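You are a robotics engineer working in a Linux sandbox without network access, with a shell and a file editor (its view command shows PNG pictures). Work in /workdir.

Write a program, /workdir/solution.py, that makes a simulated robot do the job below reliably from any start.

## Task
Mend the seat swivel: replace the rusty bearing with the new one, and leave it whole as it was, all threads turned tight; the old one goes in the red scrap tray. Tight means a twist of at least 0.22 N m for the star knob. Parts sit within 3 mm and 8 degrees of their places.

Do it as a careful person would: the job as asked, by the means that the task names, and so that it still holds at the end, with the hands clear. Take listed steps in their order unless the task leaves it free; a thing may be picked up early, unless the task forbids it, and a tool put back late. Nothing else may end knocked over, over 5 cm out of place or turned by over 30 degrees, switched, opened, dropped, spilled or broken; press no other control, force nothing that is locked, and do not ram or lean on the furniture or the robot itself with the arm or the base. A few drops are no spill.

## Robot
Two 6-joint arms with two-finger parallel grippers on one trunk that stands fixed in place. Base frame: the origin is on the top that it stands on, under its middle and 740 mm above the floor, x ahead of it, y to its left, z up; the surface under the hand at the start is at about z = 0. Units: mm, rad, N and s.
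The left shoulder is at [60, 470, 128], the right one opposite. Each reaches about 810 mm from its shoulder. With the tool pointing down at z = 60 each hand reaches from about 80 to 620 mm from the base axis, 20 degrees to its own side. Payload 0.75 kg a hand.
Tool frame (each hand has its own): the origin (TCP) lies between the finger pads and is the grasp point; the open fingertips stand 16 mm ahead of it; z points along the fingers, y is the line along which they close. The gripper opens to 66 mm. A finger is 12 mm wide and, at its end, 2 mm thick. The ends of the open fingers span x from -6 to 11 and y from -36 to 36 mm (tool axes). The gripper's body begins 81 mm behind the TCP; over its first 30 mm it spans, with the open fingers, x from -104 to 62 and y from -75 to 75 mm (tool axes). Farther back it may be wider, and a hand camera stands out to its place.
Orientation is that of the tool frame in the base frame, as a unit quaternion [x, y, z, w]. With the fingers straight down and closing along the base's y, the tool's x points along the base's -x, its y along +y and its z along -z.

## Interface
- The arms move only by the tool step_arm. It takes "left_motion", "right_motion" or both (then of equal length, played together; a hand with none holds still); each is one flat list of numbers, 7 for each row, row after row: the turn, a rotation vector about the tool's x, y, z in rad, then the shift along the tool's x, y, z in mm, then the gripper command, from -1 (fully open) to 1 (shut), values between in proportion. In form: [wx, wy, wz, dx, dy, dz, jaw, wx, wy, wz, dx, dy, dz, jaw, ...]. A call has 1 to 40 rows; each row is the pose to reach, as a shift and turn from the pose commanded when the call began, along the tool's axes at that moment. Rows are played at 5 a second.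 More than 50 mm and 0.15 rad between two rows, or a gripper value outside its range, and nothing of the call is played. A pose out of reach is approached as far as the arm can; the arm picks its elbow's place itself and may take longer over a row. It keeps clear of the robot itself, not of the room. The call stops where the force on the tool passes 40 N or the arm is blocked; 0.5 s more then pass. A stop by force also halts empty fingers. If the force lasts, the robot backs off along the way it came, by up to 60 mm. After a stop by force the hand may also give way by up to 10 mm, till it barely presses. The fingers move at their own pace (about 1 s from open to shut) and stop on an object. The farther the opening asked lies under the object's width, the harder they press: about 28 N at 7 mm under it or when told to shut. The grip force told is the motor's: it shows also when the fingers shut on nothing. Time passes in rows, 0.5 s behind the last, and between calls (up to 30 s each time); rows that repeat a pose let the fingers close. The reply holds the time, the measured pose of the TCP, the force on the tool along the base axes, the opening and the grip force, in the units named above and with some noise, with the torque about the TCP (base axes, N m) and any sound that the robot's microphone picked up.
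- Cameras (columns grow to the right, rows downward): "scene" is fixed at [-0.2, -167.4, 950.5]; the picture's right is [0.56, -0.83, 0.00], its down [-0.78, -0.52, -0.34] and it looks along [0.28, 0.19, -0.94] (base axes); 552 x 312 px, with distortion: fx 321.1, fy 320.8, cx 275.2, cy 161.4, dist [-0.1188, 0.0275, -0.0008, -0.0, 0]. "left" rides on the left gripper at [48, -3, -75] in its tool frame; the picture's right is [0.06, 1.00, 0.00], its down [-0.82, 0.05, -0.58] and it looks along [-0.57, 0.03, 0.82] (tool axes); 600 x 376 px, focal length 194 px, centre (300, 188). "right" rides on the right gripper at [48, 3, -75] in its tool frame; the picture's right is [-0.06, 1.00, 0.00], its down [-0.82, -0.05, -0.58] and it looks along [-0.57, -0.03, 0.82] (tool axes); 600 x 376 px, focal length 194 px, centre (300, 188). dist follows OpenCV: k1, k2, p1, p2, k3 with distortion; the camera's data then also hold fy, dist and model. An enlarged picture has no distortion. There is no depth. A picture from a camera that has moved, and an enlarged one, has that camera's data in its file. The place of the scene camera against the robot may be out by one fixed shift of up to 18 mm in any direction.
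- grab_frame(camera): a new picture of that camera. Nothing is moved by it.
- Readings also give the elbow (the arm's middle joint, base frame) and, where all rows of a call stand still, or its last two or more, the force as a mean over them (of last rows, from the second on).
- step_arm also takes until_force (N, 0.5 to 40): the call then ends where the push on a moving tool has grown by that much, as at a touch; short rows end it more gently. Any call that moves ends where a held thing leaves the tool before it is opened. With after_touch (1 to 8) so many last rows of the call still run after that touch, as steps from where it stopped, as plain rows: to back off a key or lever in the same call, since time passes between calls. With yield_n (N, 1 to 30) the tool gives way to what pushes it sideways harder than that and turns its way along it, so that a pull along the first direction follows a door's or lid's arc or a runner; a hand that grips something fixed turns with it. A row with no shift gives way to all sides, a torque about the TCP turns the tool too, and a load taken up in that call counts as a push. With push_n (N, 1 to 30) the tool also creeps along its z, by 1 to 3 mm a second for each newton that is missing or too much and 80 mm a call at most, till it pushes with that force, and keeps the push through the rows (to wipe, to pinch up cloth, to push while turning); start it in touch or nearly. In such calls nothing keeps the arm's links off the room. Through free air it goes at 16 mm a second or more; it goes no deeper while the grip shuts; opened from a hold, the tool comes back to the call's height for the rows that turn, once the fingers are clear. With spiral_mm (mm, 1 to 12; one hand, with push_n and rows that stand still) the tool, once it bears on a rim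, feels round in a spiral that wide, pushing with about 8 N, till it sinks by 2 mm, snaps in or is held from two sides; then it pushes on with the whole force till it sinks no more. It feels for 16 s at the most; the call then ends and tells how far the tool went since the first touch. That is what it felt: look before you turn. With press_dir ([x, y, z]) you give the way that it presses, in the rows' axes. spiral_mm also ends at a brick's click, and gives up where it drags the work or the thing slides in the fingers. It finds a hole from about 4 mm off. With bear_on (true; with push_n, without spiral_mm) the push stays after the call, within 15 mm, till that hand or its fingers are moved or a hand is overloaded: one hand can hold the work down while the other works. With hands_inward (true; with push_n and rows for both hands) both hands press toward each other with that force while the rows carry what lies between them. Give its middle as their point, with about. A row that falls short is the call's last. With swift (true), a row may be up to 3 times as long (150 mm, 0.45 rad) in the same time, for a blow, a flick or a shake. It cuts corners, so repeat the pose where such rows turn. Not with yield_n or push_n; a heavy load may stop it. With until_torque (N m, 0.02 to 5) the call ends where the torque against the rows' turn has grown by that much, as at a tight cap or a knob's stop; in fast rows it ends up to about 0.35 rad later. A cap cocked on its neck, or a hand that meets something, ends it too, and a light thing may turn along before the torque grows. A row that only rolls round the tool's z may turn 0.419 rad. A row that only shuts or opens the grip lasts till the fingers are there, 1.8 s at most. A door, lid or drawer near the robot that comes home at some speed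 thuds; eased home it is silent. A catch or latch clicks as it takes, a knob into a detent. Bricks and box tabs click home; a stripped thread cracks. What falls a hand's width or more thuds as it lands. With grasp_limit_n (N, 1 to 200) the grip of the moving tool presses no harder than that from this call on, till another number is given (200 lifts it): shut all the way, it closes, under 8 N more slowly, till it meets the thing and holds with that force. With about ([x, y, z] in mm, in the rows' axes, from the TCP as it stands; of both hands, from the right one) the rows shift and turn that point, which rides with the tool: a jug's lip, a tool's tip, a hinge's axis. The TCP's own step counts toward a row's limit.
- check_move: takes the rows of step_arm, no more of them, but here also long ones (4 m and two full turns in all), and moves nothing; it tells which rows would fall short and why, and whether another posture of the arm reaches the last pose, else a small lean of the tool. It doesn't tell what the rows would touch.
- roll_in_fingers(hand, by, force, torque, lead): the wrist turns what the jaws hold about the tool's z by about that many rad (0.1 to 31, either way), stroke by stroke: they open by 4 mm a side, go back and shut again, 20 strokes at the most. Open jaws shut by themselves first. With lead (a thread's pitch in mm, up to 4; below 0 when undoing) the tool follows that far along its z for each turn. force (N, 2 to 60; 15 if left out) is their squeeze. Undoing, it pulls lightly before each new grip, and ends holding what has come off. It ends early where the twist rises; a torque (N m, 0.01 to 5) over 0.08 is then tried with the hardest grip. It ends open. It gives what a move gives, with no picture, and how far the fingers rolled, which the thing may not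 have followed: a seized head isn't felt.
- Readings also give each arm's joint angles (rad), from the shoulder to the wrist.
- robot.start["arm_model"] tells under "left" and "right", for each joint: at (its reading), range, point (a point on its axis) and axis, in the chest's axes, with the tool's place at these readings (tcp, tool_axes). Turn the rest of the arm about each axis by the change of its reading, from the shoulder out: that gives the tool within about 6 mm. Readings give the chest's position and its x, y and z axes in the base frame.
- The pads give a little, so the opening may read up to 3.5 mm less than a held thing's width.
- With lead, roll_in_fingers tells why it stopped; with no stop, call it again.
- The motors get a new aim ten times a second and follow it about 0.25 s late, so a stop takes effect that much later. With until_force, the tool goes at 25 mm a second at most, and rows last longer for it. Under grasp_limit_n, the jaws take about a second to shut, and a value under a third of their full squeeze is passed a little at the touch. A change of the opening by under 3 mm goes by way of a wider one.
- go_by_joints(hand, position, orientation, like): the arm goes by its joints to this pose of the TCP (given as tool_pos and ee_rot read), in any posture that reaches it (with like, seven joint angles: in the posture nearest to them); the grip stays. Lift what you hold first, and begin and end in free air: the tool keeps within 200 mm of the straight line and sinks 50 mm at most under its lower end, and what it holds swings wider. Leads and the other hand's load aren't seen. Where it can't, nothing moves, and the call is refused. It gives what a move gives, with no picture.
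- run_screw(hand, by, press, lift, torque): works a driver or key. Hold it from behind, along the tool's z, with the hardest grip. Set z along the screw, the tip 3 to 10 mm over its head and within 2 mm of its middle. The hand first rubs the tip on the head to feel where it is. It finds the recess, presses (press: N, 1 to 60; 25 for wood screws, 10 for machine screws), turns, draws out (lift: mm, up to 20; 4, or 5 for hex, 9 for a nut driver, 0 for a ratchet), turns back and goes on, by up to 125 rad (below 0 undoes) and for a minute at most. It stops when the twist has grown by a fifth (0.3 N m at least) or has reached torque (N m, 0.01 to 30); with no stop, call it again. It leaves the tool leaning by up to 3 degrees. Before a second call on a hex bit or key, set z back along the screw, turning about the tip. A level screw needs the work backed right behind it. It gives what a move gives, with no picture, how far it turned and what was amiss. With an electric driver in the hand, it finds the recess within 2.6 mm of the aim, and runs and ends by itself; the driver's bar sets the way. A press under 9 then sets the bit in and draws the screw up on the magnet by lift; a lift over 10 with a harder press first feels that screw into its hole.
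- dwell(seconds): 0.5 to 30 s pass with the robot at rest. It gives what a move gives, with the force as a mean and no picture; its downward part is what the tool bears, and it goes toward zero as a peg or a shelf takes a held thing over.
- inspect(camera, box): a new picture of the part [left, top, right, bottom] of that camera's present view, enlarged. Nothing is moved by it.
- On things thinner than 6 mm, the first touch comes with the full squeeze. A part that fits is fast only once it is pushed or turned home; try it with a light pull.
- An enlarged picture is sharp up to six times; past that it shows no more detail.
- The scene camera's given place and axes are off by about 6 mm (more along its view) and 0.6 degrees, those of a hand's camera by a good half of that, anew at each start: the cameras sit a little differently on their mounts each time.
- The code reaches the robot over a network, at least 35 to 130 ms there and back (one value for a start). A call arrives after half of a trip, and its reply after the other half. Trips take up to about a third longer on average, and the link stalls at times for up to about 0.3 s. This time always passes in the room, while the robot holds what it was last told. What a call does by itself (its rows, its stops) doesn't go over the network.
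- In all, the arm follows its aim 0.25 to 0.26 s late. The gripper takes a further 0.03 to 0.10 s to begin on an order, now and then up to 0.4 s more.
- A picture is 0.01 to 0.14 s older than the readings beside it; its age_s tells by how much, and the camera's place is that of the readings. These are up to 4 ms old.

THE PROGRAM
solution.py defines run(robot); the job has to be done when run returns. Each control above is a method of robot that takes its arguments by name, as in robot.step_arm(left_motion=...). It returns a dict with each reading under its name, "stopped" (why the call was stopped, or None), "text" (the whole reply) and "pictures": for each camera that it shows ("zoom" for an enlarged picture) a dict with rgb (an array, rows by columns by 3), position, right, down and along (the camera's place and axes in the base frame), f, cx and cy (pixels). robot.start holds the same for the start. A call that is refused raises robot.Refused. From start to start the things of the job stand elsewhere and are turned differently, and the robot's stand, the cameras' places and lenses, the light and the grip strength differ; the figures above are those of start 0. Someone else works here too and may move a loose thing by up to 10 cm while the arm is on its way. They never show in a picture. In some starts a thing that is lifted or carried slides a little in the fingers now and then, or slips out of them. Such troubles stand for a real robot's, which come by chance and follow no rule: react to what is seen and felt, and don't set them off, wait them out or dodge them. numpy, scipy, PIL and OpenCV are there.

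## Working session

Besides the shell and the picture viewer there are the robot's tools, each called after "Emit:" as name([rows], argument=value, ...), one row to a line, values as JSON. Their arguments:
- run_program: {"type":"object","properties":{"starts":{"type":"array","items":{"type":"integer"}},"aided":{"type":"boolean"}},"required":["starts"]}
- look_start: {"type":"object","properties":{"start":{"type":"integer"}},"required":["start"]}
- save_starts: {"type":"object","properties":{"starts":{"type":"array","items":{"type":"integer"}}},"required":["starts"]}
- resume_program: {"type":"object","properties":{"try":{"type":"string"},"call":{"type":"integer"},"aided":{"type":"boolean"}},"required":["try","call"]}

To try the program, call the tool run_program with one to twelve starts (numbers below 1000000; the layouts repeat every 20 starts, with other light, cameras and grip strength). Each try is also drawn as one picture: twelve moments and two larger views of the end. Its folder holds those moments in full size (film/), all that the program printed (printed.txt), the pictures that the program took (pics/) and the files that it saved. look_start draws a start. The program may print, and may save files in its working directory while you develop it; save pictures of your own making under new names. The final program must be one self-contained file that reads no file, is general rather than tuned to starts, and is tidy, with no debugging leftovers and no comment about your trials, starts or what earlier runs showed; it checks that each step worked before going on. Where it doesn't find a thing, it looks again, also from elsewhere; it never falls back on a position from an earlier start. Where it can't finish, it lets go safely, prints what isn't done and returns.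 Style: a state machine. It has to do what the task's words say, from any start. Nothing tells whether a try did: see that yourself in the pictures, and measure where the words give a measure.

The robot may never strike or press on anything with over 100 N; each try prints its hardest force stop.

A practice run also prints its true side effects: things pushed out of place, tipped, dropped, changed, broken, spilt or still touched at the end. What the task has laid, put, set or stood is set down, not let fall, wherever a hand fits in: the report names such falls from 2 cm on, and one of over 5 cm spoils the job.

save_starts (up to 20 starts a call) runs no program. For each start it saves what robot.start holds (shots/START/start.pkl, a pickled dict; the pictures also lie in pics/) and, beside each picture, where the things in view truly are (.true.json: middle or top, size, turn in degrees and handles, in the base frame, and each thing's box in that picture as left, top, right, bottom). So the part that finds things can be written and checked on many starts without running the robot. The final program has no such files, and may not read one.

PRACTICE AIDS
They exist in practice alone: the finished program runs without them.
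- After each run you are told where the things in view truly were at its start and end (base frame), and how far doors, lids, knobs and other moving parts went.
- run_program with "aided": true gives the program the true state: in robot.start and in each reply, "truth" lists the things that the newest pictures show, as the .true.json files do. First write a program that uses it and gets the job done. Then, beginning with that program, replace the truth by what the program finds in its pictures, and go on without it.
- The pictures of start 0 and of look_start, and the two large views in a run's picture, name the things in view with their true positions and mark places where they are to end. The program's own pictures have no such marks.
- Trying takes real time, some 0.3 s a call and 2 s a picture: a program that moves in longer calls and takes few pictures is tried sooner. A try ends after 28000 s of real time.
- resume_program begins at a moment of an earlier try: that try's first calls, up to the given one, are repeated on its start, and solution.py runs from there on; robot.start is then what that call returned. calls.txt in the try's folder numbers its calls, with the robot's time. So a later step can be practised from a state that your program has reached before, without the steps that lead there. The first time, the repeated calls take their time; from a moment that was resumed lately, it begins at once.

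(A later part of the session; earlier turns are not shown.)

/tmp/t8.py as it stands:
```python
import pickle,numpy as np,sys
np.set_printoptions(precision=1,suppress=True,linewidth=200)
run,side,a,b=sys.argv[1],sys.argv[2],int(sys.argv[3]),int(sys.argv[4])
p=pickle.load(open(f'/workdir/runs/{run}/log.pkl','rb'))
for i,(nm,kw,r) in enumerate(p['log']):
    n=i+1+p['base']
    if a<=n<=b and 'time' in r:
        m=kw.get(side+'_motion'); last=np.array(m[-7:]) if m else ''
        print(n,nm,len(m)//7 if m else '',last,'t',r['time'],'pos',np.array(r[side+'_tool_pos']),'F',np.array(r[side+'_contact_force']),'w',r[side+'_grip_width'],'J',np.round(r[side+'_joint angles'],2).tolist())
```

Emit:
run_program(starts=[11,37,41,42,43,45,46,47,48,50,53,54])

```text
start 11: the program ran to its end; ended at 402 s after 304 calls; force stops 4, the hardest at 40 N; side effects: sw rusty is still touched; sw scrap is still touched; picture: runs/024_start11/film.png
truly, at the start (base frame, mm): new bearing middle [246.0, 164.0, 8.0], turned -126.0 degrees; seat spider middle [349.0, -11.0, 86.0], turned -90.0 degrees; brass collar middle [349.0, -11.0, 105.0], turned -90.0 degrees; star knob middle [349.0, -12.0, 121.0], turned -90.0 degrees; rusty bearing middle [349.0, -11.0, 64.0], turned -90.0 degrees; scrap top [382.0, -239.0, 4.0], turned -74.0 degrees; swivel stand middle [349.0, -11.0, 60.0], turned -90.0 degrees; red scrap tray middle [382.0, -239.0, 15.0], turned -74.0 degrees; leaflet middle [622.0, -9.0, 133.0], turned -91.0 degrees
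truly, at the end (base frame, mm): new bearing middle [246.0, 164.0, 8.0], turned -126.0 degrees; seat spider middle [161.0, -123.0, 14.0], turned -124.0 degrees; brass collar middle [217.0, 115.0, 5.0], turned -82.0 degrees; star knob middle [191.0, 44.0, 12.0], turned 170.0 degrees; rusty bearing middle [379.0, -242.0, 12.0], turned -117.0 degrees; scrap top [378.0, -242.0, 4.0], turned -74.0 degrees; red scrap tray middle [378.0, -242.0, 15.0], turned -74.0 degrees; swivel stand middle [354.0, -17.0, 60.0], turned -99.0 degrees; yellow duster middle [278.0, 478.0, 25.0], its own corners [[383.0, 517.0, 5.0], [330.0, 433.0, 29.0], [223.0, 416.0, 39.0], [223.0, 545.0, 61.0]], 21% lying open; care tray middle [379.0, -356.0, -233.0], turned -90.0 degrees; cloth tub middle [389.0, 474.0, 40.0], turned -90.0 degrees; yoke jig middle [657.0, -411.0, 59.0], turned -90.0 degrees; leaflet middle [622.0, -9.0, 133.0], turned -91.0 degrees; green cloth middle [478.0, 483.0, 34.0], its own corners [[509.0, 480.0, 5.0], [454.0, 398.0, 7.0], [545.0, 405.0, 53.0], [494.0, 580.0, 62.0]], 26% lying open; orange t-shirt middle [407.0, -629.0, 44.0], its own corners (two of the hem, then the upper outer ends) [[414.0, -723.0, 3.0], [388.0, -618.0, 2.0], [533.0, -709.0, 12.0], [347.0, -697.0, 1.0]], the middle of its top edge [438.0, -519.0, 4.0], 12% lying open
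truly, parts that move: spares box right side turns from 90 (shut) to 0 (open) degrees: 0 at the start, 0 to 0 on the way, 0 at the end
[116] Setback: the arm was stopped
[117] Setback: the arm was stopped
[121] Setback: the arm was stopped
[125] Setback: the arm was stopped
[130] Setback: the arm was stopped
[201] Setback: the brass collar does not get down
[281] Setback: the rusty bearing does not get down
[293] Setback: the rusty bearing does not get down
[304] Setback: the rusty bearing does not get down
[304] real 403 cpu 32 sim 401.6 pics 78

start 37: the program ran to its end; ended at 758 s after 508 calls; force stops 0; side effects: none; picture: runs/024_start37/film.png
truly, at the start (base frame, mm): new bearing middle [380.0, 110.0, 8.0], turned 98.0 degrees; seat spider middle [349.0, -11.0, 86.0], turned -90.0 degrees; brass collar middle [349.0, -11.0, 105.0], turned -90.0 degrees; star knob middle [349.0, -12.0, 121.0], turned -90.0 degrees; rusty bearing middle [349.0, -11.0, 64.0], turned -90.0 degrees; scrap top [371.0, -251.0, 4.0], turned -76.0 degrees; red scrap tray middle [371.0, -251.0, 15.0], turned -76.0 degrees; swivel stand middle [349.0, -11.0, 60.0], turned -90.0 degrees; leaflet middle [637.0, 17.0, 133.0], turned -93.0 degrees
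truly, at the end (base frame, mm): new bearing middle [349.0, -12.0, 64.0], turned 83.0 degrees; seat spider middle [348.0, -11.0, 86.0], turned -90.0 degrees; brass collar middle [350.0, -10.0, 105.0], turned -92.0 degrees; star knob middle [350.0, -10.0, 121.0], turned 24.0 degrees; rusty bearing middle [371.0, -244.0, 12.0], turned -167.0 degrees; scrap top [371.0, -252.0, 4.0], turned -75.0 degrees; yellow duster middle [278.0, 478.0, 25.0], its own corners [[383.0, 517.0, 5.0], [330.0, 433.0, 29.0], [223.0, 416.0, 39.0], [223.0, 545.0, 61.0]], 21% lying open; red scrap tray middle [371.0, -252.0, 15.0], turned -75.0 degrees; cloth tub middle [389.0, 474.0, 40.0], turned -90.0 degrees; green cloth middle [478.0, 483.0, 34.0], its own corners [[509.0, 480.0, 5.0], [454.0, 398.0, 7.0], [545.0, 405.0, 53.0], [494.0, 580.0, 62.0]], 26% lying open; swivel stand middle [349.0, -11.0, 60.0], turned -90.0 degrees; orange t-shirt middle [407.0, -629.0, 44.0], its own corners (two of the hem, then the upper outer ends) [[414.0, -723.0, 3.0], [388.0, -618.0, 2.0], [533.0, -709.0, 12.0], [347.0, -697.0, 1.0]], the middle of its top edge [438.0, -519.0, 4.0], 12% lying open
[508] The swivel is mended.
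[508] real 709 cpu 41 sim 758.2 pics 110

start 41: the program ran to its end; ended at 720 s after 483 calls; force stops 0; side effects: none; picture: runs/024_start41/film.png
truly, at the start (base frame, mm): new bearing middle [434.0, 145.0, 8.0], turned -83.0 degrees; seat spider middle [349.0, -11.0, 86.0], turned -90.0 degrees; brass collar middle [349.0, -11.0, 105.0], turned -90.0 degrees; star knob middle [349.0, -12.0, 121.0], turned -90.0 degrees; rusty bearing middle [349.0, -11.0, 64.0], turned -90.0 degrees; scrap top [368.0, -249.0, 4.0], turned -93.0 degrees; swivel stand middle [349.0, -11.0, 60.0], turned -90.0 degrees; red scrap tray middle [368.0, -249.0, 15.0], turned -93.0 degrees; leaflet middle [639.0, 7.0, 133.0], turned -89.0 degrees
truly, at the end (base frame, mm): new bearing middle [349.0, -12.0, 64.0], turned -102.0 degrees; seat spider middle [349.0, -11.0, 86.0], turned -90.0 degrees; brass collar middle [349.0, -10.0, 105.0], turned -92.0 degrees; star knob middle [350.0, -11.0, 121.0], turned 15.0 degrees; rusty bearing middle [368.0, -247.0, 12.0], turned -111.0 degrees; scrap top [368.0, -249.0, 4.0], turned -93.0 degrees; red scrap tray middle [368.0, -249.0, 15.0], turned -93.0 degrees; yellow duster middle [278.0, 478.0, 25.0], its own corners [[383.0, 517.0, 5.0], [331.0, 433.0, 29.0], [223.0, 416.0, 39.0], [223.0, 545.0, 61.0]], 21% lying open; cloth tub middle [389.0, 474.0, 40.0], turned -90.0 degrees; green cloth middle [478.0, 483.0, 34.0], its own corners [[509.0, 479.0, 5.0], [455.0, 398.0, 7.0], [545.0, 405.0, 53.0], [495.0, 580.0, 62.0]], 26% lying open; orange t-shirt middle [406.0, -629.0, 44.0], its own corners (two of the hem, then the upper outer ends) [[414.0, -723.0, 3.0], [388.0, -619.0, 2.0], [533.0, -710.0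, 12.0], [347.0, -697.0, 1.0]], the middle of its top edge [438.0, -519.0, 4.0], 12% lying open; swivel stand middle [349.0, -11.0, 60.0], turned -90.0 degrees
[195] Setback: the arm was stopped
[216] Setback: the rusty bearing has shifted in the fingers
[483] The swivel is mended.
[483] real 700 cpu 50 sim 720.4 pics 106

start 42: the program ran to its end; ended at 767 s after 522 calls; force stops 0; side effects: none; picture: runs/024_start42/film.png
truly, at the start (base frame, mm): new bearing middle [216.0, 119.0, 8.0], turned 134.0 degrees; seat spider middle [349.0, -11.0, 86.0], turned -90.0 degrees; brass collar middle [349.0, -11.0, 105.0], turned -90.0 degrees; star knob middle [349.0, -12.0, 121.0], turned -90.0 degrees; rusty bearing middle [349.0, -11.0, 64.0], turned -90.0 degrees; scrap top [334.0, -232.0, 4.0], turned -107.0 degrees; swivel stand middle [349.0, -11.0, 60.0], turned -90.0 degrees; red scrap tray middle [334.0, -232.0, 15.0], turned -107.0 degrees; leaflet middle [616.0, 7.0, 133.0], turned -89.0 degrees
truly, at the end (base frame, mm): new bearing middle [349.0, -12.0, 64.0], turned 139.0 degrees; seat spider middle [349.0, -11.0, 86.0], turned -91.0 degrees; brass collar middle [349.0, -11.0, 105.0], turned 24.0 degrees; star knob middle [350.0, -11.0, 121.0], turned 23.0 degrees; rusty bearing middle [332.0, -226.0, 12.0], turned -136.0 degrees; scrap top [334.0, -232.0, 4.0], turned -107.0 degrees; red scrap tray middle [334.0, -232.0, 15.0], turned -107.0 degrees; yellow duster middle [278.0, 478.0, 25.0], its own corners [[383.0, 517.0, 5.0], [331.0, 433.0, 29.0], [223.0, 416.0, 39.0], [223.0, 545.0, 61.0]], 21% lying open; cloth tub middle [389.0, 474.0, 40.0], turned -90.0 degrees; green cloth middle [478.0, 483.0, 34.0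], its own corners [[509.0, 479.0, 5.0], [455.0, 398.0, 7.0], [545.0, 405.0, 53.0], [495.0, 580.0, 62.0]], 26% lying open; orange t-shirt middle [406.0, -629.0, 44.0], its own corners (two of the hem, then the upper outer ends) [[414.0, -723.0, 3.0], [388.0, -619.0, 2.0], [533.0, -710.0, 12.0], [347.0, -697.0, 1.0]], the middle of its top edge [438.0, -519.0, 4.0], 12% lying open; swivel stand middle [349.0, -12.0, 60.0], turned -90.0 degrees; yoke jig middle [657.0, -411.0, 59.0], turned -90.0 degrees
[211] Setback: the arm was stopped
[522] The swivel is mended.
[522] real 729 cpu 43 sim 767.3 pics 119

start 43: the program ran to its end; ended at 733 s after 530 calls; force stops 0; side effects: none; picture: runs/024_start43/film.png
truly, at the start (base frame, mm): new bearing middle [429.0, 223.0, 8.0], turned -4.0 degrees; seat spider middle [349.0, -11.0, 86.0], turned -90.0 degrees; brass collar middle [349.0, -11.0, 105.0], turned -90.0 degrees; star knob middle [349.0, -12.0, 121.0], turned -90.0 degrees; rusty bearing middle [349.0, -11.0, 64.0], turned -90.0 degrees; scrap top [316.0, -257.0, 4.0], turned -65.0 degrees; swivel stand middle [349.0, -11.0, 60.0], turned -90.0 degrees; red scrap tray middle [316.0, -257.0, 15.0], turned -65.0 degrees; leaflet middle [631.0, 23.0, 133.0], turned -88.0 degrees
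truly, at the end (base frame, mm): new bearing middle [349.0, -12.0, 64.0], turned -28.0 degrees; seat spider middle [349.0, -12.0, 86.0], turned -90.0 degrees; brass collar middle [349.0, -12.0, 105.0], turned 100.0 degrees; star knob middle [350.0, -11.0, 121.0], turned 20.0 degrees; rusty bearing middle [313.0, -257.0, 12.0], turned -100.0 degrees; scrap top [316.0, -256.0, 4.0], turned -65.0 degrees; red scrap tray middle [316.0, -256.0, 15.0], turned -65.0 degrees; yellow duster middle [278.0, 478.0, 25.0], its own corners [[383.0, 517.0, 5.0], [331.0, 433.0, 29.0], [223.0, 416.0, 39.0], [223.0, 545.0, 61.0]], 21% lying open; cloth tub middle [389.0, 474.0, 40.0], turned -90.0 degrees; green cloth middle [478.0, 483.0, 34.0], its own corners [[509.0, 479.0, 5.0], [455.0, 398.0, 7.0], [545.0, 405.0, 53.0], [495.0, 580.0, 62.0]], 26% lying open; orange t-shirt middle [406.0, -629.0, 44.0], its own corners (two of the hem, then the upper outer ends) [[414.0, -723.0, 3.0], [388.0, -619.0, 2.0], [533.0, -710.0, 12.0], [347.0, -697.0, 1.0]], the middle of its top edge [438.0, -519.0, 4.0], 12% lying open; swivel stand middle [349.0, -11.0, 60.0], turned -90.0 degrees; yoke jig middle [657.0, -411.0, 59.0], turned -90.0 degrees
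[153] Setback: the arm was stopped
[369] Setback: the brass collar does not go down the post
[530] The swivel is mended.
[530] real 725 cpu 47 sim 732.6 pics 140

start 45: the program ran to its end; ended at 712 s after 495 calls; force stops 0; side effects: none; picture: runs/024_start45/film.png
truly, at the start (base frame, mm): new bearing middle [384.0, 144.0, 8.0], turned 165.0 degrees; seat spider middle [349.0, -11.0, 86.0], turned -90.0 degrees; brass collar middle [349.0, -11.0, 105.0], turned -90.0 degrees; star knob middle [349.0, -12.0, 121.0], turned -90.0 degrees; rusty bearing middle [349.0, -11.0, 64.0], turned -90.0 degrees; scrap top [325.0, -257.0, 4.0], turned -110.0 degrees; swivel stand middle [349.0, -11.0, 60.0], turned -90.0 degrees; red scrap tray middle [325.0, -257.0, 15.0], turned -110.0 degrees; leaflet middle [633.0, 6.0, 133.0], turned -87.0 degrees
truly, at the end (base frame, mm): new bearing middle [349.0, -12.0, 64.0], turned 156.0 degrees; seat spider middle [349.0, -10.0, 86.0], turned -90.0 degrees; brass collar middle [350.0, -10.0, 105.0], turned -101.0 degrees; star knob middle [349.0, -10.0, 121.0], turned 92.0 degrees; rusty bearing middle [325.0, -257.0, 12.0], turned -167.0 degrees; scrap top [325.0, -257.0, 4.0], turned -110.0 degrees; red scrap tray middle [325.0, -257.0, 15.0], turned -110.0 degrees; yellow duster middle [278.0, 478.0, 25.0], its own corners [[383.0, 517.0, 5.0], [330.0, 433.0, 29.0], [223.0, 416.0, 39.0], [223.0, 545.0, 61.0]], 21% lying open; cloth tub middle [389.0, 474.0, 40.0], turned -90.0 degrees; green cloth middle [478.0, 483.0, 34.0], its own corners [[509.0, 480.0, 5.0], [454.0, 398.0, 7.0], [545.0, 405.0, 53.0], [494.0, 580.0, 62.0]], 26% lying open; orange t-shirt middle [407.0, -629.0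, 44.0], its own corners (two of the hem, then the upper outer ends) [[414.0, -723.0, 3.0], [388.0, -618.0, 2.0], [533.0, -709.0, 12.0], [347.0, -697.0, 1.0]], the middle of its top edge [438.0, -519.0, 4.0], 12% lying open; swivel stand middle [349.0, -11.0, 60.0], turned -90.0 degrees
[495] The swivel is mended.
[495] real 699 cpu 43 sim 712.1 pics 114

start 46: the program ran to its end; ended at 797 s after 556 calls; force stops 0; side effects: none; picture: runs/024_start46/film.png
truly, at the start (base frame, mm): new bearing middle [363.0, 293.0, 8.0], turned -116.0 degrees; seat spider middle [349.0, -11.0, 86.0], turned -90.0 degrees; brass collar middle [349.0, -11.0, 105.0], turned -90.0 degrees; star knob middle [349.0, -12.0, 121.0], turned -90.0 degrees; rusty bearing middle [349.0, -11.0, 64.0], turned -90.0 degrees; scrap top [331.0, -266.0, 4.0], turned -102.0 degrees; swivel stand middle [349.0, -11.0, 60.0], turned -90.0 degrees; red scrap tray middle [331.0, -266.0, 15.0], turned -102.0 degrees; leaflet middle [617.0, -23.0, 133.0], turned -87.0 degrees; yellow duster middle [278.0, 478.0, 25.0], its own corners [[383.0, 517.0, 5.0], [330.0, 433.0, 29.0], [223.0, 416.0, 39.0], [223.0, 545.0, 61.0]], 21% lying open
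truly, at the end (base frame, mm): new bearing middle [349.0, -11.0, 64.0], turned 134.0 degrees; seat spider middle [349.0, -10.0, 86.0], turned -180.0 degrees; brass collar middle [350.0, -11.0, 105.0], turned -95.0 degrees; star knob middle [350.0, -10.0, 121.0], turned 19.0 degrees; rusty bearing middle [329.0, -258.0, 12.0], turned -140.0 degrees; scrap top [331.0, -266.0, 4.0], turned -102.0 degrees; red scrap tray middle [331.0, -266.0, 15.0], turned -102.0 degrees; yellow duster middle [278.0, 478.0, 25.0], its own corners [[383.0, 517.0, 5.0], [330.0, 433.0, 29.0], [223.0, 416.0, 39.0], [223.0, 545.0, 61.0]], 21% lying open; cloth tub middle [389.0, 474.0, 40.0], turned -90.0 degrees; green cloth middle [478.0, 483.0, 34.0], its own corners [[509.0, 480.0, 5.0], [454.0, 398.0, 7.0], [545.0, 405.0, 53.0], [494.0, 580.0, 62.0]], 26% lying open; swivel stand middle [349.0, -11.0, 60.0], turned -90.0 degrees; orange t-shirt middle [407.0, -629.0, 44.0], its own corners (two of the hem, then the upper outer ends) [[414.0, -723.0, 3.0], [388.0, -618.0, 2.0], [533.0, -709.0, 12.0], [347.0, -697.0, 1.0]], the middle of its top edge [438.0, -519.0, 4.0], 12% lying open
[261] Setback: the new bearing has shifted in the fingers
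[265] Setback: the new bearing has shifted in the fingers
[267] Setback: the new bearing has shifted in the fingers
[556] The swivel is mended.
[556] real 764 cpu 47 sim 797.2 pics 123

start 47: the program ran to its end; ended at 738 s after 511 calls; force stops 0; side effects: none; picture: runs/024_start47/film.png
truly, at the start (base frame, mm): new bearing middle [356.0, 173.0, 8.0], turned -56.0 degrees; seat spider middle [349.0, -11.0, 86.0], turned -90.0 degrees; brass collar middle [349.0, -11.0, 105.0], turned -90.0 degrees; star knob middle [349.0, -12.0, 121.0], turned -90.0 degrees; rusty bearing middle [349.0, -11.0, 64.0], turned -90.0 degrees; scrap top [384.0, -261.0, 4.0], turned -60.0 degrees; swivel stand middle [349.0, -11.0, 60.0], turned -90.0 degrees; red scrap tray middle [384.0, -261.0, 15.0], turned -60.0 degrees; leaflet middle [619.0, -30.0, 133.0], turned -85.0 degrees
truly, at the end (base frame, mm): new bearing middle [349.0, -11.0, 64.0], turned -72.0 degrees; seat spider middle [349.0, -11.0, 86.0], turned -90.0 degrees; brass collar middle [349.0, -10.0, 105.0], turned -100.0 degrees; star knob middle [350.0, -10.0, 121.0], turned 22.0 degrees; rusty bearing middle [382.0, -262.0, 12.0], turned -115.0 degrees; scrap top [384.0, -262.0, 4.0], turned -60.0 degrees; yellow duster middle [278.0, 478.0, 25.0], its own corners [[383.0, 517.0, 5.0], [330.0, 433.0, 29.0], [223.0, 416.0, 39.0], [223.0, 545.0, 61.0]], 21% lying open; red scrap tray middle [384.0, -262.0, 15.0], turned -60.0 degrees; cloth tub middle [389.0, 474.0, 40.0], turned -90.0 degrees; green cloth middle [478.0, 483.0, 34.0], its own corners [[509.0, 480.0, 5.0], [454.0, 398.0, 7.0], [545.0, 405.0, 53.0], [494.0, 580.0, 62.0]], 26% lying open; orange t-shirt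 middle [407.0, -629.0, 44.0], its own corners (two of the hem, then the upper outer ends) [[414.0, -723.0, 3.0], [388.0, -618.0, 2.0], [533.0, -709.0, 12.0], [347.0, -697.0, 1.0]], the middle of its top edge [438.0, -519.0, 4.0], 12% lying open; swivel stand middle [349.0, -11.0, 60.0], turned -90.0 degrees
[511] The swivel is mended.
[511] real 710 cpu 43 sim 738.2 pics 109

start 48: the program ran to its end; ended at 786 s after 522 calls; force stops 0; side effects: none; picture: runs/024_start48/film.png
truly, at the start (base frame, mm): new bearing middle [385.0, 183.0, 8.0], turned -11.0 degrees; seat spider middle [349.0, 39.0, 86.0], turned -90.0 degrees; brass collar middle [349.0, 39.0, 105.0], turned -90.0 degrees; star knob middle [349.0, 38.0, 121.0], turned -90.0 degrees; rusty bearing middle [349.0, 39.0, 64.0], turned -90.0 degrees; scrap top [318.0, -246.0, 4.0], turned -62.0 degrees; red scrap tray middle [318.0, -246.0, 15.0], turned -62.0 degrees; swivel stand middle [349.0, 39.0, 60.0], turned -90.0 degrees; leaflet middle [629.0, 14.0, 133.0], turned -91.0 degrees; yellow duster middle [278.0, 528.0, 25.0], its own corners [[382.0, 567.0, 5.0], [330.0, 483.0, 29.0], [223.0, 466.0, 39.0], [223.0, 595.0, 61.0]], 21% lying open; cloth tub middle [389.0, 524.0, 40.0], turned -90.0 degrees
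truly, at the end (base frame, mm): new bearing middle [350.0, 39.0, 64.0], turned -26.0 degrees; seat spider middle [349.0, 39.0, 86.0], turned -90.0 degrees; brass collar middle [350.0, 39.0, 105.0], turned -79.0 degrees; star knob middle [350.0, 40.0, 121.0], turned 56.0 degrees; rusty bearing middle [323.0, -251.0, 12.0], turned -112.0 degrees; scrap top [318.0, -246.0, 4.0], turned -61.0 degrees; red scrap tray middle [318.0, -246.0, 15.0], turned -61.0 degrees; yellow duster middle [278.0, 528.0, 25.0], its own corners [[382.0, 567.0, 5.0], [330.0, 483.0, 29.0], [223.0, 466.0, 39.0], [223.0, 595.0, 61.0]], 21% lying open; cloth tub middle [389.0, 524.0, 40.0], turned -90.0 degrees; orange t-shirt middle [407.0, -579.0, 44.0], its own corners (two of the hem, then the upper outer ends) [[414.0, -673.0, 3.0], [388.0, -568.0, 2.0], [533.0, -659.0, 12.0], [347.0, -647.0, 1.0]], the middle of its top edge [438.0, -469.0, 4.0], 12% lying open; swivel stand middle [349.0, 39.0, 60.0], turned -90.0 degrees; green cloth middle [478.0, 533.0, 34.0], its own corners [[509.0, 530.0, 5.0], [454.0, 448.0, 7.0], [545.0, 455.0, 53.0], [494.0, 630.0, 62.0]], 26% lying open; yoke jig middle [657.0, -361.0, 59.0], turned -90.0 degrees
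[117] Setback: the hand does not get to its place
[204] Setback: the arm was stopped
[522] The swivel is mended.
[522] real 765 cpu 64 sim 786.4 pics 123

start 50: the program ran to its end; ended at 735 s after 500 calls; force stops 0; side effects: none; picture: runs/024_start50/film.png
truly, at the start (base frame, mm): new bearing middle [278.0, 287.0, 8.0], turned 125.0 degrees; seat spider middle [349.0, 39.0, 86.0], turned -90.0 degrees; brass collar middle [349.0, 39.0, 105.0], turned -90.0 degrees; star knob middle [349.0, 38.0, 121.0], turned -90.0 degrees; rusty bearing middle [349.0, 39.0, 64.0], turned -90.0 degrees; scrap top [317.0, -230.0, 4.0], turned -79.0 degrees; swivel stand middle [349.0, 39.0, 60.0], turned -90.0 degrees; red scrap tray middle [317.0, -230.0, 15.0], turned -79.0 degrees; leaflet middle [629.0, 45.0, 133.0], turned -96.0 degrees
truly, at the end (base frame, mm): new bearing middle [350.0, 38.0, 64.0], turned 107.0 degrees; seat spider middle [349.0, 38.0, 86.0], turned -90.0 degrees; brass collar middle [349.0, 39.0, 105.0], turned -76.0 degrees; star knob middle [350.0, 40.0, 121.0], turned 53.0 degrees; rusty bearing middle [317.0, -231.0, 12.0], turned -109.0 degrees; scrap top [317.0, -230.0, 4.0], turned -79.0 degrees; red scrap tray middle [317.0, -230.0, 15.0], turned -79.0 degrees; yellow duster middle [278.0, 528.0, 25.0], its own corners [[383.0, 567.0, 5.0], [331.0, 483.0, 29.0], [223.0, 466.0, 39.0], [223.0, 595.0, 61.0]], 21% lying open; cloth tub middle [389.0, 524.0, 40.0], turned -90.0 degrees; orange t-shirt middle [406.0, -579.0, 44.0], its own corners (two of the hem, then the upper outer ends) [[414.0, -673.0, 3.0], [388.0, -569.0, 2.0], [533.0, -660.0, 12.0], [347.0, -647.0, 1.0]], the middle of its top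 edge [438.0, -469.0, 4.0], 12% lying open; swivel stand middle [349.0, 39.0, 60.0], turned -90.0 degrees; green cloth middle [478.0, 533.0, 34.0], its own corners [[509.0, 529.0, 5.0], [455.0, 448.0, 7.0], [545.0, 455.0, 53.0], [495.0, 630.0, 62.0]], 26% lying open; yoke jig middle [657.0, -361.0, 59.0], turned -90.0 degrees
[284] Setback: the arm was stopped
[500] The swivel is mended.
[500] real 722 cpu 58 sim 735.1 pics 113

start 53: the program ran to its end; ended at 779 s after 537 calls; force stops 0; side effects: none; picture: runs/024_start53/film.png
truly, at the start (base frame, mm): new bearing middle [338.0, 290.0, 8.0], turned 170.0 degrees; seat spider middle [349.0, 39.0, 86.0], turned -90.0 degrees; brass collar middle [349.0, 39.0, 105.0], turned -90.0 degrees; star knob middle [349.0, 38.0, 121.0], turned -90.0 degrees; rusty bearing middle [349.0, 39.0, 64.0], turned -90.0 degrees; scrap top [336.0, -190.0, 4.0], turned -87.0 degrees; red scrap tray middle [336.0, -190.0, 15.0], turned -87.0 degrees; swivel stand middle [349.0, 39.0, 60.0], turned -90.0 degrees; leaflet middle [625.0, 29.0, 133.0], turned -84.0 degrees; yellow duster middle [278.0, 528.0, 25.0], its own corners [[383.0, 567.0, 5.0], [331.0, 483.0, 29.0], [223.0, 466.0, 39.0], [223.0, 595.0, 61.0]], 21% lying open; cloth tub middle [389.0, 524.0, 40.0], turned -90.0 degrees
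truly, at the end (base frame, mm): new bearing middle [349.0, 39.0, 64.0], turned 146.0 degrees; seat spider middle [349.0, 39.0, 86.0], turned -90.0 degrees; brass collar middle [349.0, 39.0, 105.0], turned -111.0 degrees; star knob middle [350.0, 40.0, 121.0], turned 40.0 degrees; rusty bearing middle [336.0, -190.0, 12.0], turned -169.0 degrees; scrap top [336.0, -190.0, 4.0], turned -87.0 degrees; red scrap tray middle [336.0, -190.0, 15.0], turned -87.0 degrees; yellow duster middle [278.0, 528.0, 25.0], its own corners [[383.0, 567.0, 5.0], [331.0, 483.0, 29.0], [223.0, 466.0, 39.0], [223.0, 595.0, 61.0]], 21% lying open; cloth tub middle [389.0, 524.0, 40.0], turned -90.0 degrees; orange t-shirt middle [406.0, -579.0, 44.0], its own corners (two of the hem, then the upper outer ends) [[414.0, -673.0, 3.0], [388.0, -569.0, 2.0], [533.0, -660.0, 12.0], [347.0, -647.0, 1.0]], the middle of its top edge [438.0, -469.0, 4.0], 12% lying open; swivel stand middle [349.0, 39.0, 60.0], turned -90.0 degrees; green cloth middle [478.0, 533.0, 34.0], its own corners [[509.0, 529.0, 5.0], [455.0, 448.0, 7.0], [545.0, 455.0, 53.0], [495.0, 630.0, 62.0]], 26% lying open; yoke jig middle [657.0, -361.0, 59.0], turned -90.0 degrees
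[210] Setback: the arm was stopped
[537] The swivel is mended.
[537] real 750 cpu 47 sim 778.5 pics 124

start 54: the program ran to its end; ended at 788 s after 552 calls; force stops 0; side effects: none; picture: runs/024_start54/film.png
truly, at the start (base frame, mm): new bearing middle [308.0, 147.0, 8.0], turned 9.0 degrees; seat spider middle [349.0, -11.0, 86.0], turned -90.0 degrees; brass collar middle [349.0, -11.0, 105.0], turned -90.0 degrees; star knob middle [349.0, -12.0, 121.0], turned -90.0 degrees; rusty bearing middle [349.0, -11.0, 64.0], turned -90.0 degrees; scrap top [354.0, -272.0, 4.0], turned -105.0 degrees; swivel stand middle [349.0, -11.0, 60.0], turned -90.0 degrees; red scrap tray middle [354.0, -272.0, 15.0], turned -105.0 degrees; leaflet middle [623.0, -42.0, 133.0], turned -96.0 degrees
truly, at the end (base frame, mm): new bearing middle [350.0, -12.0, 64.0], turned 2.0 degrees; seat spider middle [350.0, -10.0, 86.0], turned -90.0 degrees; brass collar middle [350.0, -12.0, 105.0], turned -60.0 degrees; star knob middle [350.0, -11.0, 121.0], turned 23.0 degrees; rusty bearing middle [351.0, -265.0, 12.0], turned -170.0 degrees; scrap top [354.0, -271.0, 4.0], turned -105.0 degrees; red scrap tray middle [354.0, -271.0, 15.0], turned -105.0 degrees; yellow duster middle [278.0, 478.0, 25.0], its own corners [[383.0, 517.0, 5.0], [330.0, 433.0, 29.0], [223.0, 416.0, 39.0], [223.0, 545.0, 61.0]], 21% lying open; cloth tub middle [389.0, 474.0, 40.0], turned -90.0 degrees; green cloth middle [478.0, 483.0, 34.0], its own corners [[509.0, 480.0, 5.0], [454.0, 398.0, 7.0], [545.0, 405.0, 53.0], [494.0, 580.0, 62.0]], 26% lying open; swivel stand middle [349.0, -11.0, 60.0], turned -90.0 degrees; orange t-shirt middle [407.0, -629.0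, 44.0], its own corners (two of the hem, then the upper outer ends) [[414.0, -723.0, 3.0], [388.0, -618.0, 2.0], [533.0, -709.0, 12.0], [347.0, -697.0, 1.0]], the middle of its top edge [438.0, -519.0, 4.0], 12% lying open
[552] The swivel is mended.
[552] real 741 cpu 44 sim 788.1 pics 114
```

```bash
cd /workdir && awk -F'[][]' '$2>=98 && $2<=150' runs/024_start11/say.txt | cut -c1-230; python /tmp/t8.py 024_start11 right 98 135 | cut -c1-190
```

```text
[102] settle 5 [ 0.12 -0.06 -0.04] [-0.22  0.41  1.39] push 5.9
[103] shut star knob 39.6 [-0.71  0.33  0.17]
[103] STATE unscrew star knob table right t 148.6
[106]   pull 0.2 -8.3
[107]   pull 0.2 -6.2
[108]   pull 0.6 -14.4
[109]   pull 0.6 -16.0
[110]   pull 0.8 -14.3
[111]   pull 1.6 -17.6
[112]   pull 2.0 -8.1
[113]   pull 2.5 -1.8
[114]   pull 3.0 1.1
[115]   pull 4.1 -21.6
[115] STATE lift star knob table right t 162.1
[116]   >> step_arm {} stopped in row 7 (right hand): the force on the tool passed its limit at 40 N (the readings are from after the stop); the commanded pose is now the measured one | stopped in row 7 (right hand): the force on 
[116] PRINT Setback: the arm was stopped
[116] STATE recover star knob table right t 164.1
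[116] STATE carry star knob table right t 164.1
[116] aim star knob table 0.0 [190.   0.   0.]
[117]   >> step_arm {} stopped in row 2 (right hand): the force on the tool passed its limit at 40 N (the readings are from after the stop); the commanded pose is now the measured one | stopped in row 2 (right hand): the force on 
[117] PRINT Setback: the arm was stopped
[117] STATE recover star knob table right t 165.0
[120] STATE carry star knob table right t 168.5
[120] aim star knob table 0.0 [190.   0.   0.]
[121]   >> step_arm {} stopped in row 2 (right hand): the force on the tool passed its limit at 40 N (the readings are from after the stop); the commanded pose is now the measured one | stopped in row 2 (right hand): the force on 
[121] PRINT Setback: the arm was stopped
[121] STATE recover star knob table right t 169.5
[124] STATE carry star knob table right t 173.0
[124] aim star knob table 0.0 [190.   0.   0.]
[125]   >> step_arm {} stopped in row 3 (right hand): the force on the tool passed its limit at 40 N (the readings are from after the stop); the commanded pose is now the measured one | stopped in row 3 (right hand): the force on 
[125] PRINT Setback: the arm was stopped
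[125] STATE recover star knob table right t 174.1
[128] STATE carry star knob table right t 178.1
[128] aim star knob table 0.0 [190.   0.   0.]
[130]   >> step_arm {} stopped in row 2 (right hand): the held thing left the tool; the commanded pose is now the measured one | stopped in row 2 (right hand): the held thing left the tool; the commanded pose is now the measured o
[130] PRINT Setback: the arm was stopped
[130] STATE recover star knob table right t 180.7
[131] STATE take_stock star knob table right t 182.5
[135]   see stand 212/233=0.91
[135] sight right innov [-0.25  0.63  9.57] [3.71 4.19 0.57] left [1.7  1.87 0.39] J6 0.1
[136]   see star knob 212/224=0.95 z 118.4 tint [ 0.03 -0.07] off [1.36 0.89 5.86] [ -0.05  -0.97 -25.8 ]
[136] STATE choose star knob table right t 187.6
[136] plan star knob table strain 26.9 right (np.float64(0.0), np.float64(-0.17))
[136] STATE approach star knob table right t 187.6
[139]   see stand 229/237=0.97
[139] sight right innov [ 0.   -0.04  0.1 ] [-2.58  0.89  0.67] left [-0.41  0.08  0.  ] J6 0.43
[140]   see star knob 256/271=0.94 z 117.6 tint [ 0.06 -0.02] off [ 0.   -0.86 -0.79] [ 0.11 -0.16  0.33]
[140] STATE wind star knob table right t 191.8
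[142]   see stand 220/225=0.98
[142] sight right innov [-0.44  0.01  0.66] [-2.08  1.63  0.16] left [-0.29  0.95 -0.01] J6 1.66
[143]   see star knob 261/278=0.94 z 117.9 tint [ 0.04 -0.04] off [ 0.56 -0.49  0.29] [-0.85  0.08 -0.07]
[143] knob [ -1.39  -0.25 117.86] -169.77027328418117
[143] STATE grasp star knob table right t 194.5
[146] settle 2 [ 0.12 -0.08 -0.22] [ 0.3  -0.36 -0.43] push 7.0
[147] shut star knob 39.6 [-0.32  0.71 -1.69]
[147] STATE unscrew star knob table right t 202.1
98 step_arm 7 [-0.   0.   0.  -0.2  0.2 -1.7 -1. ] t 139.3 pos [357.3  -6.4 140.2] F [-0.1  0.4  1.3] w 65.9 J [1.06, 0.86, 0.0, 0.52, -0.18, 1.81, 2.23]
99 step_arm 7 [ 0.   0.  -0.   0.3  0.2  3.2 -1. ] t 141.3 pos [357.9  -5.5 137.1] F [2.9 6.3 3.8] w 65.9 J [1.06, 0.85, 0.0, 0.55, -0.18, 1.79, 2.24]
100 step_arm 7 [ 0.  -0.  -0.  -0.6 -0.3  0.8 -1. ] t 143.3 pos [357.3  -6.9 132.9] F [ 6.1 10.   4.4] w 65.9 J [1.06, 0.84, 0.0, 0.57, -0.18, 1.78, 2.24]
101 step_arm 7 [-0.   0.   0.  -0.2  0.8 -2.6 -1. ] t 145.3 pos [357.3  -6.4 138.9] F [3.1 7.4 3.8] w 65.9 J [1.06, 0.85, 0.0, 0.54, -0.18, 1.8, 2.24]
102 step_arm 7 [ 0.  -0.  -0.   0.2  0.3  2.2 -1. ] t 147.2 pos [357.7  -6.  137.5] F [3.5 5.8 3.4] w 65.9 J [1.06, 0.85, 0.0, 0.55, -0.18, 1.79, 2.24]
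103 step_arm 2 [0. 0. 0. 0. 0. 0. 1.] t 148.6 pos [357.4  -5.9 136.3] F [3.2 5.5 4. ] w 39.6 J [1.06, 0.85, 0.0, 0.55, -0.18, 1.79, 2.24]
104 step_arm 7 [-0.   0.  -2.7  0.   0.  -0.5  1. ] t 150.7 pos [358.1  -9.7 136.8] F [-3.4 -5.3  4.3] w 39.6 J [1.06, 0.85, 0.0, 0.55, -0.19, 1.8, -0.47]
105 step_arm 6 [-0.  -0.  -2.3 -0.  -0.  -0.5  1. ] t 152.4 pos [359.9  -6.7 136.6] F [1.5 2.7 2.8] w 39.6 J [1.06, 0.85, 0.0, 0.54, -0.18, 1.79, -2.79]
106 step_arm 2 [ 0.   0.   0.   0.   0.4 -2.5  1. ] t 153.4 pos [360.2  -6.3 136.8] F [ -5.7 -11.5  -2.6] w 39.6 J [1.06, 0.86, 0.0, 0.53, -0.18, 1.8, -2.8]
107 step_arm 2 [ 0.   0.   0.   0.   0.4 -2.5  1. ] t 154.4 pos [360.2  -6.2 136.8] F [-2.1 -7.7 -3.3] w 39.6 J [1.06, 0.86, 0.0, 0.52, -0.18, 1.81, -2.8]
108 step_arm 2 [ 0.   0.   0.   0.   0.4 -2.5  1. ] t 155.3 pos [360.4  -5.4 137.2] F [ -6.2 -12.5  -8.9] w 39.6 J [1.06, 0.88, 0.0, 0.49, -0.18, 1.82, -2.8]
109 step_arm 2 [ 0.   0.   0.   0.   0.4 -2.5  1. ] t 156.3 pos [360.5  -5.2 137.3] F [ -6.7 -12.7 -10.3] w 39.6 J [1.06, 0.88, 0.0, 0.48, -0.18, 1.83, -2.8]
110 step_arm 2 [ 0.   0.   0.   0.   0.4 -2.5  1. ] t 157.3 pos [360.9  -4.8 137.5] F [ -3.7  -8.8 -11.1] w 39.6 J [1.06, 0.89, 0.0, 0.46, -0.19, 1.84, -2.81]
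111 step_arm 2 [ 0.   0.   0.   0.   0.4 -2.5  1. ] t 158.2 pos [360.9  -4.5 138.4] F [ -3.4 -10.  -14.1] w 39.6 J [1.06, 0.91, 0.0, 0.43, -0.19, 1.86, -2.81]
112 step_arm 2 [ 0.   0.   0.   0.   0.4 -2.5  1. ] t 159.2 pos [360.9  -4.6 138.8] F [ 2.6  1.8 -9.6] w 39.6 J [1.06, 0.92, 0.0, 0.4, -0.19, 1.88, -2.81]
113 step_arm 2 [ 0.   0.   0.   0.   0.4 -2.5  1. ] t 160.2 pos [361.4  -3.8 139.3] F [ 7.5 11.1 -7.2] w 39.5 J [1.06, 0.94, 0.0, 0.36, -0.19, 1.9, -2.82]
114 step_arm 2 [ 0.   0.   0.   0.   0.4 -2.5  1. ] t 161.1 pos [362.2  -3.5 139.9] F [10.7 17.3 -6.3] w 39.5 J [1.06, 0.97, 0.0, 0.3, -0.19, 1.93, -2.83]
115 step_arm 2 [ 0.   0.   0.   0.   0.4 -2.5  1. ] t 162.1 pos [360.1  -6.6 141.1] F [ -3.2  -6.6 -19.8] w 39.5 J [1.06, 0.98, 0.0, 0.29, -0.19, 1.96, -2.83]
116 step_arm 8 [  0.    0.1  -0.   -0.    1.8 -18.5   1. ] t 164.1 pos [371.2  -5.1 164.1] F [ -6.9 -15.7 -15.2] w 39.5 J [1.05, 0.77, 0.0, 0.6, -0.19, 1.7, -2.8]
117 step_arm 7 [ 0.  -0.   2.5  0.   0.   0.   1. ] t 165.0 pos [363.8 -14.6 141.1] F [-14.7 -24.7 -14.5] w 39.3 J [1.05, 0.79, 0.0, 0.65, -0.19, 1.73, -2.77]
118 step_arm 3 [  0.    0.    0.    0.4   2.6 -16.9   1. ] t 166.2 pos [363.2 -15.5 138.9] F [ -6.4  -9.3 -19.2] w 39.3 J [1.05, 0.79, 0.0, 0.65, -0.19, 1.74, -2.78]
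119 step_arm 3 [  0.    0.    0.    1.    2.6 -19.2   1. ] t 167.3 pos [363.5 -15.  140.8] F [  6.3  12.3 -17.3] w 39.1 J [1.05, 0.79, 0.0, 0.64, -0.19, 1.74, -2.77]
120 step_arm 3 [  0.    0.    0.    1.5   2.  -17.2   1. ] t 168.5 pos [364.4 -14.  144.2] F [ 13.4  24.  -18.6] w 38.4 J [1.05, 0.79, 0.0, 0.63, -0.19, 1.74, -2.76]
121 step_arm 3 [  0.    0.    0.    1.7   1.5 -13.9   1. ] t 169.5 pos [364.5 -14.8 145.3] F [ 7.3 12.4 10.6] w 38.1 J [1.05, 0.79, 0.0, 0.64, -0.19, 1.74, -2.76]
122 step_arm 3 [  0.    0.    0.    0.4   2.  -12.9   1. ] t 170.7 pos [364.6 -14.4 145.3] F [ 2.1  3.9 -7. ] w 38.1 J [1.05, 0.79, 0.0, 0.63, -0.19, 1.74, -2.76]
123 step_arm 3 [  0.    0.    0.    0.7   1.8 -12.9   1. ] t 171.8 pos [364.7 -14.3 145.6] F [ -2.9  -4.8 -18.6] w 38.1 J [1.05, 0.79, 0.0, 0.63, -0.2, 1.74, -2.76]
124 step_arm 3 [  0.    0.    0.    1.    1.6 -12.6   1. ] t 173.0 pos [364.3 -14.6 145.4] F [ 10.9  18.8 -12.8] w 38.1 J [1.05, 0.79, 0.0, 0.64, -0.19, 1.74, -2.75]
125 step_arm 3 [  0.    0.    0.    1.4   1.5 -12.7   1. ] t 174.1 pos [364.7 -15.  145.7] F [ 7.3 13.5  9.3] w 37.9 J [1.05, 0.78, 0.0, 0.64, -0.19, 1.73, -2.74]
126 step_arm 3 [  0.    0.    0.    0.4   1.9 -12.5   1. ] t 175.2 pos [364.6 -14.9 145.5] F [11.1 15.9 -1. ] w 37.9 J [1.05, 0.78, 0.0, 0.64, -0.19, 1.73, -2.74]
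127 step_arm 3 [  0.    0.    0.    0.7   1.8 -12.7   1. ] t 176.4 pos [364.6 -14.8 145.5] F [  9.5  14.  -10.5] w 37.9 J [1.05, 0.78, 0.0, 0.64, -0.19, 1.74, -2.74]
128 step_arm 3 [  0.    0.    0.    1.    1.7 -12.7   1. ] t 178.1 pos [364.2 -15.5 146.9] F [ 13.4  21.8 -11.4] w 37.0 J [1.05, 0.78, 0.0, 0.64, -0.19, 1.74, -2.73]
129 step_arm 2 [  0.    0.    0.    1.2   1.4 -11.3   1. ] t 179.2 pos [364.3 -15.6 147.3] F [  8.8  13.6 -22.4] w 36.3 J [1.05, 0.78, 0.0, 0.64, -0.2, 1.74, -2.73]
130 step_arm 2 [  0.    0.    0.    1.4   1.2 -10.9   1. ] t 180.7 pos [364.1 -13.9 185.8] F [-0.4  0.3  3.3] w 0.0 J [1.05, 0.73, 0.0, 0.62, -0.2, 1.74, -2.72]
131 step_arm 2 [ 0.  0.  0.  0.  0.  0. -1.] t 182.5 pos [364.4 -13.6 181.8] F [-5.7 -9.6 -2.4] w 65.9 J [1.05, 0.74, 0.0, 0.6, -0.19, 1.75, -2.72]
132 step_arm 7 [ 0.   0.   2.7  0.   0.   0.  -1. ] t 184.4 pos [364.  -13.2 181.2] F [-0.7 -2.7 -1.1] w 65.9 J [1.05, 0.74, 0.0, 0.61, -0.19, 1.75, -0.0]
133 step_arm 8 [-0.  -0.   0.  43.3  8.7  0.9 -1. ] t 186.6 pos [336.3 -46.1 166.9] F [ 7.7 14.3  3.5] w 65.9 J [1.07, 0.52, 0.0, 1.04, -0.19, 1.56, 0.09]
134 step_arm 2 [ -0.   -0.    0.    0.   -0.8 -13.7  -1. ] t 187.6 pos [334.2 -45.4 181.3] F [ 8.4 14.2  3. ] w 65.9 J [1.07, 0.48, 0.0, 1.05, -0.18, 1.54, 0.1]
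```

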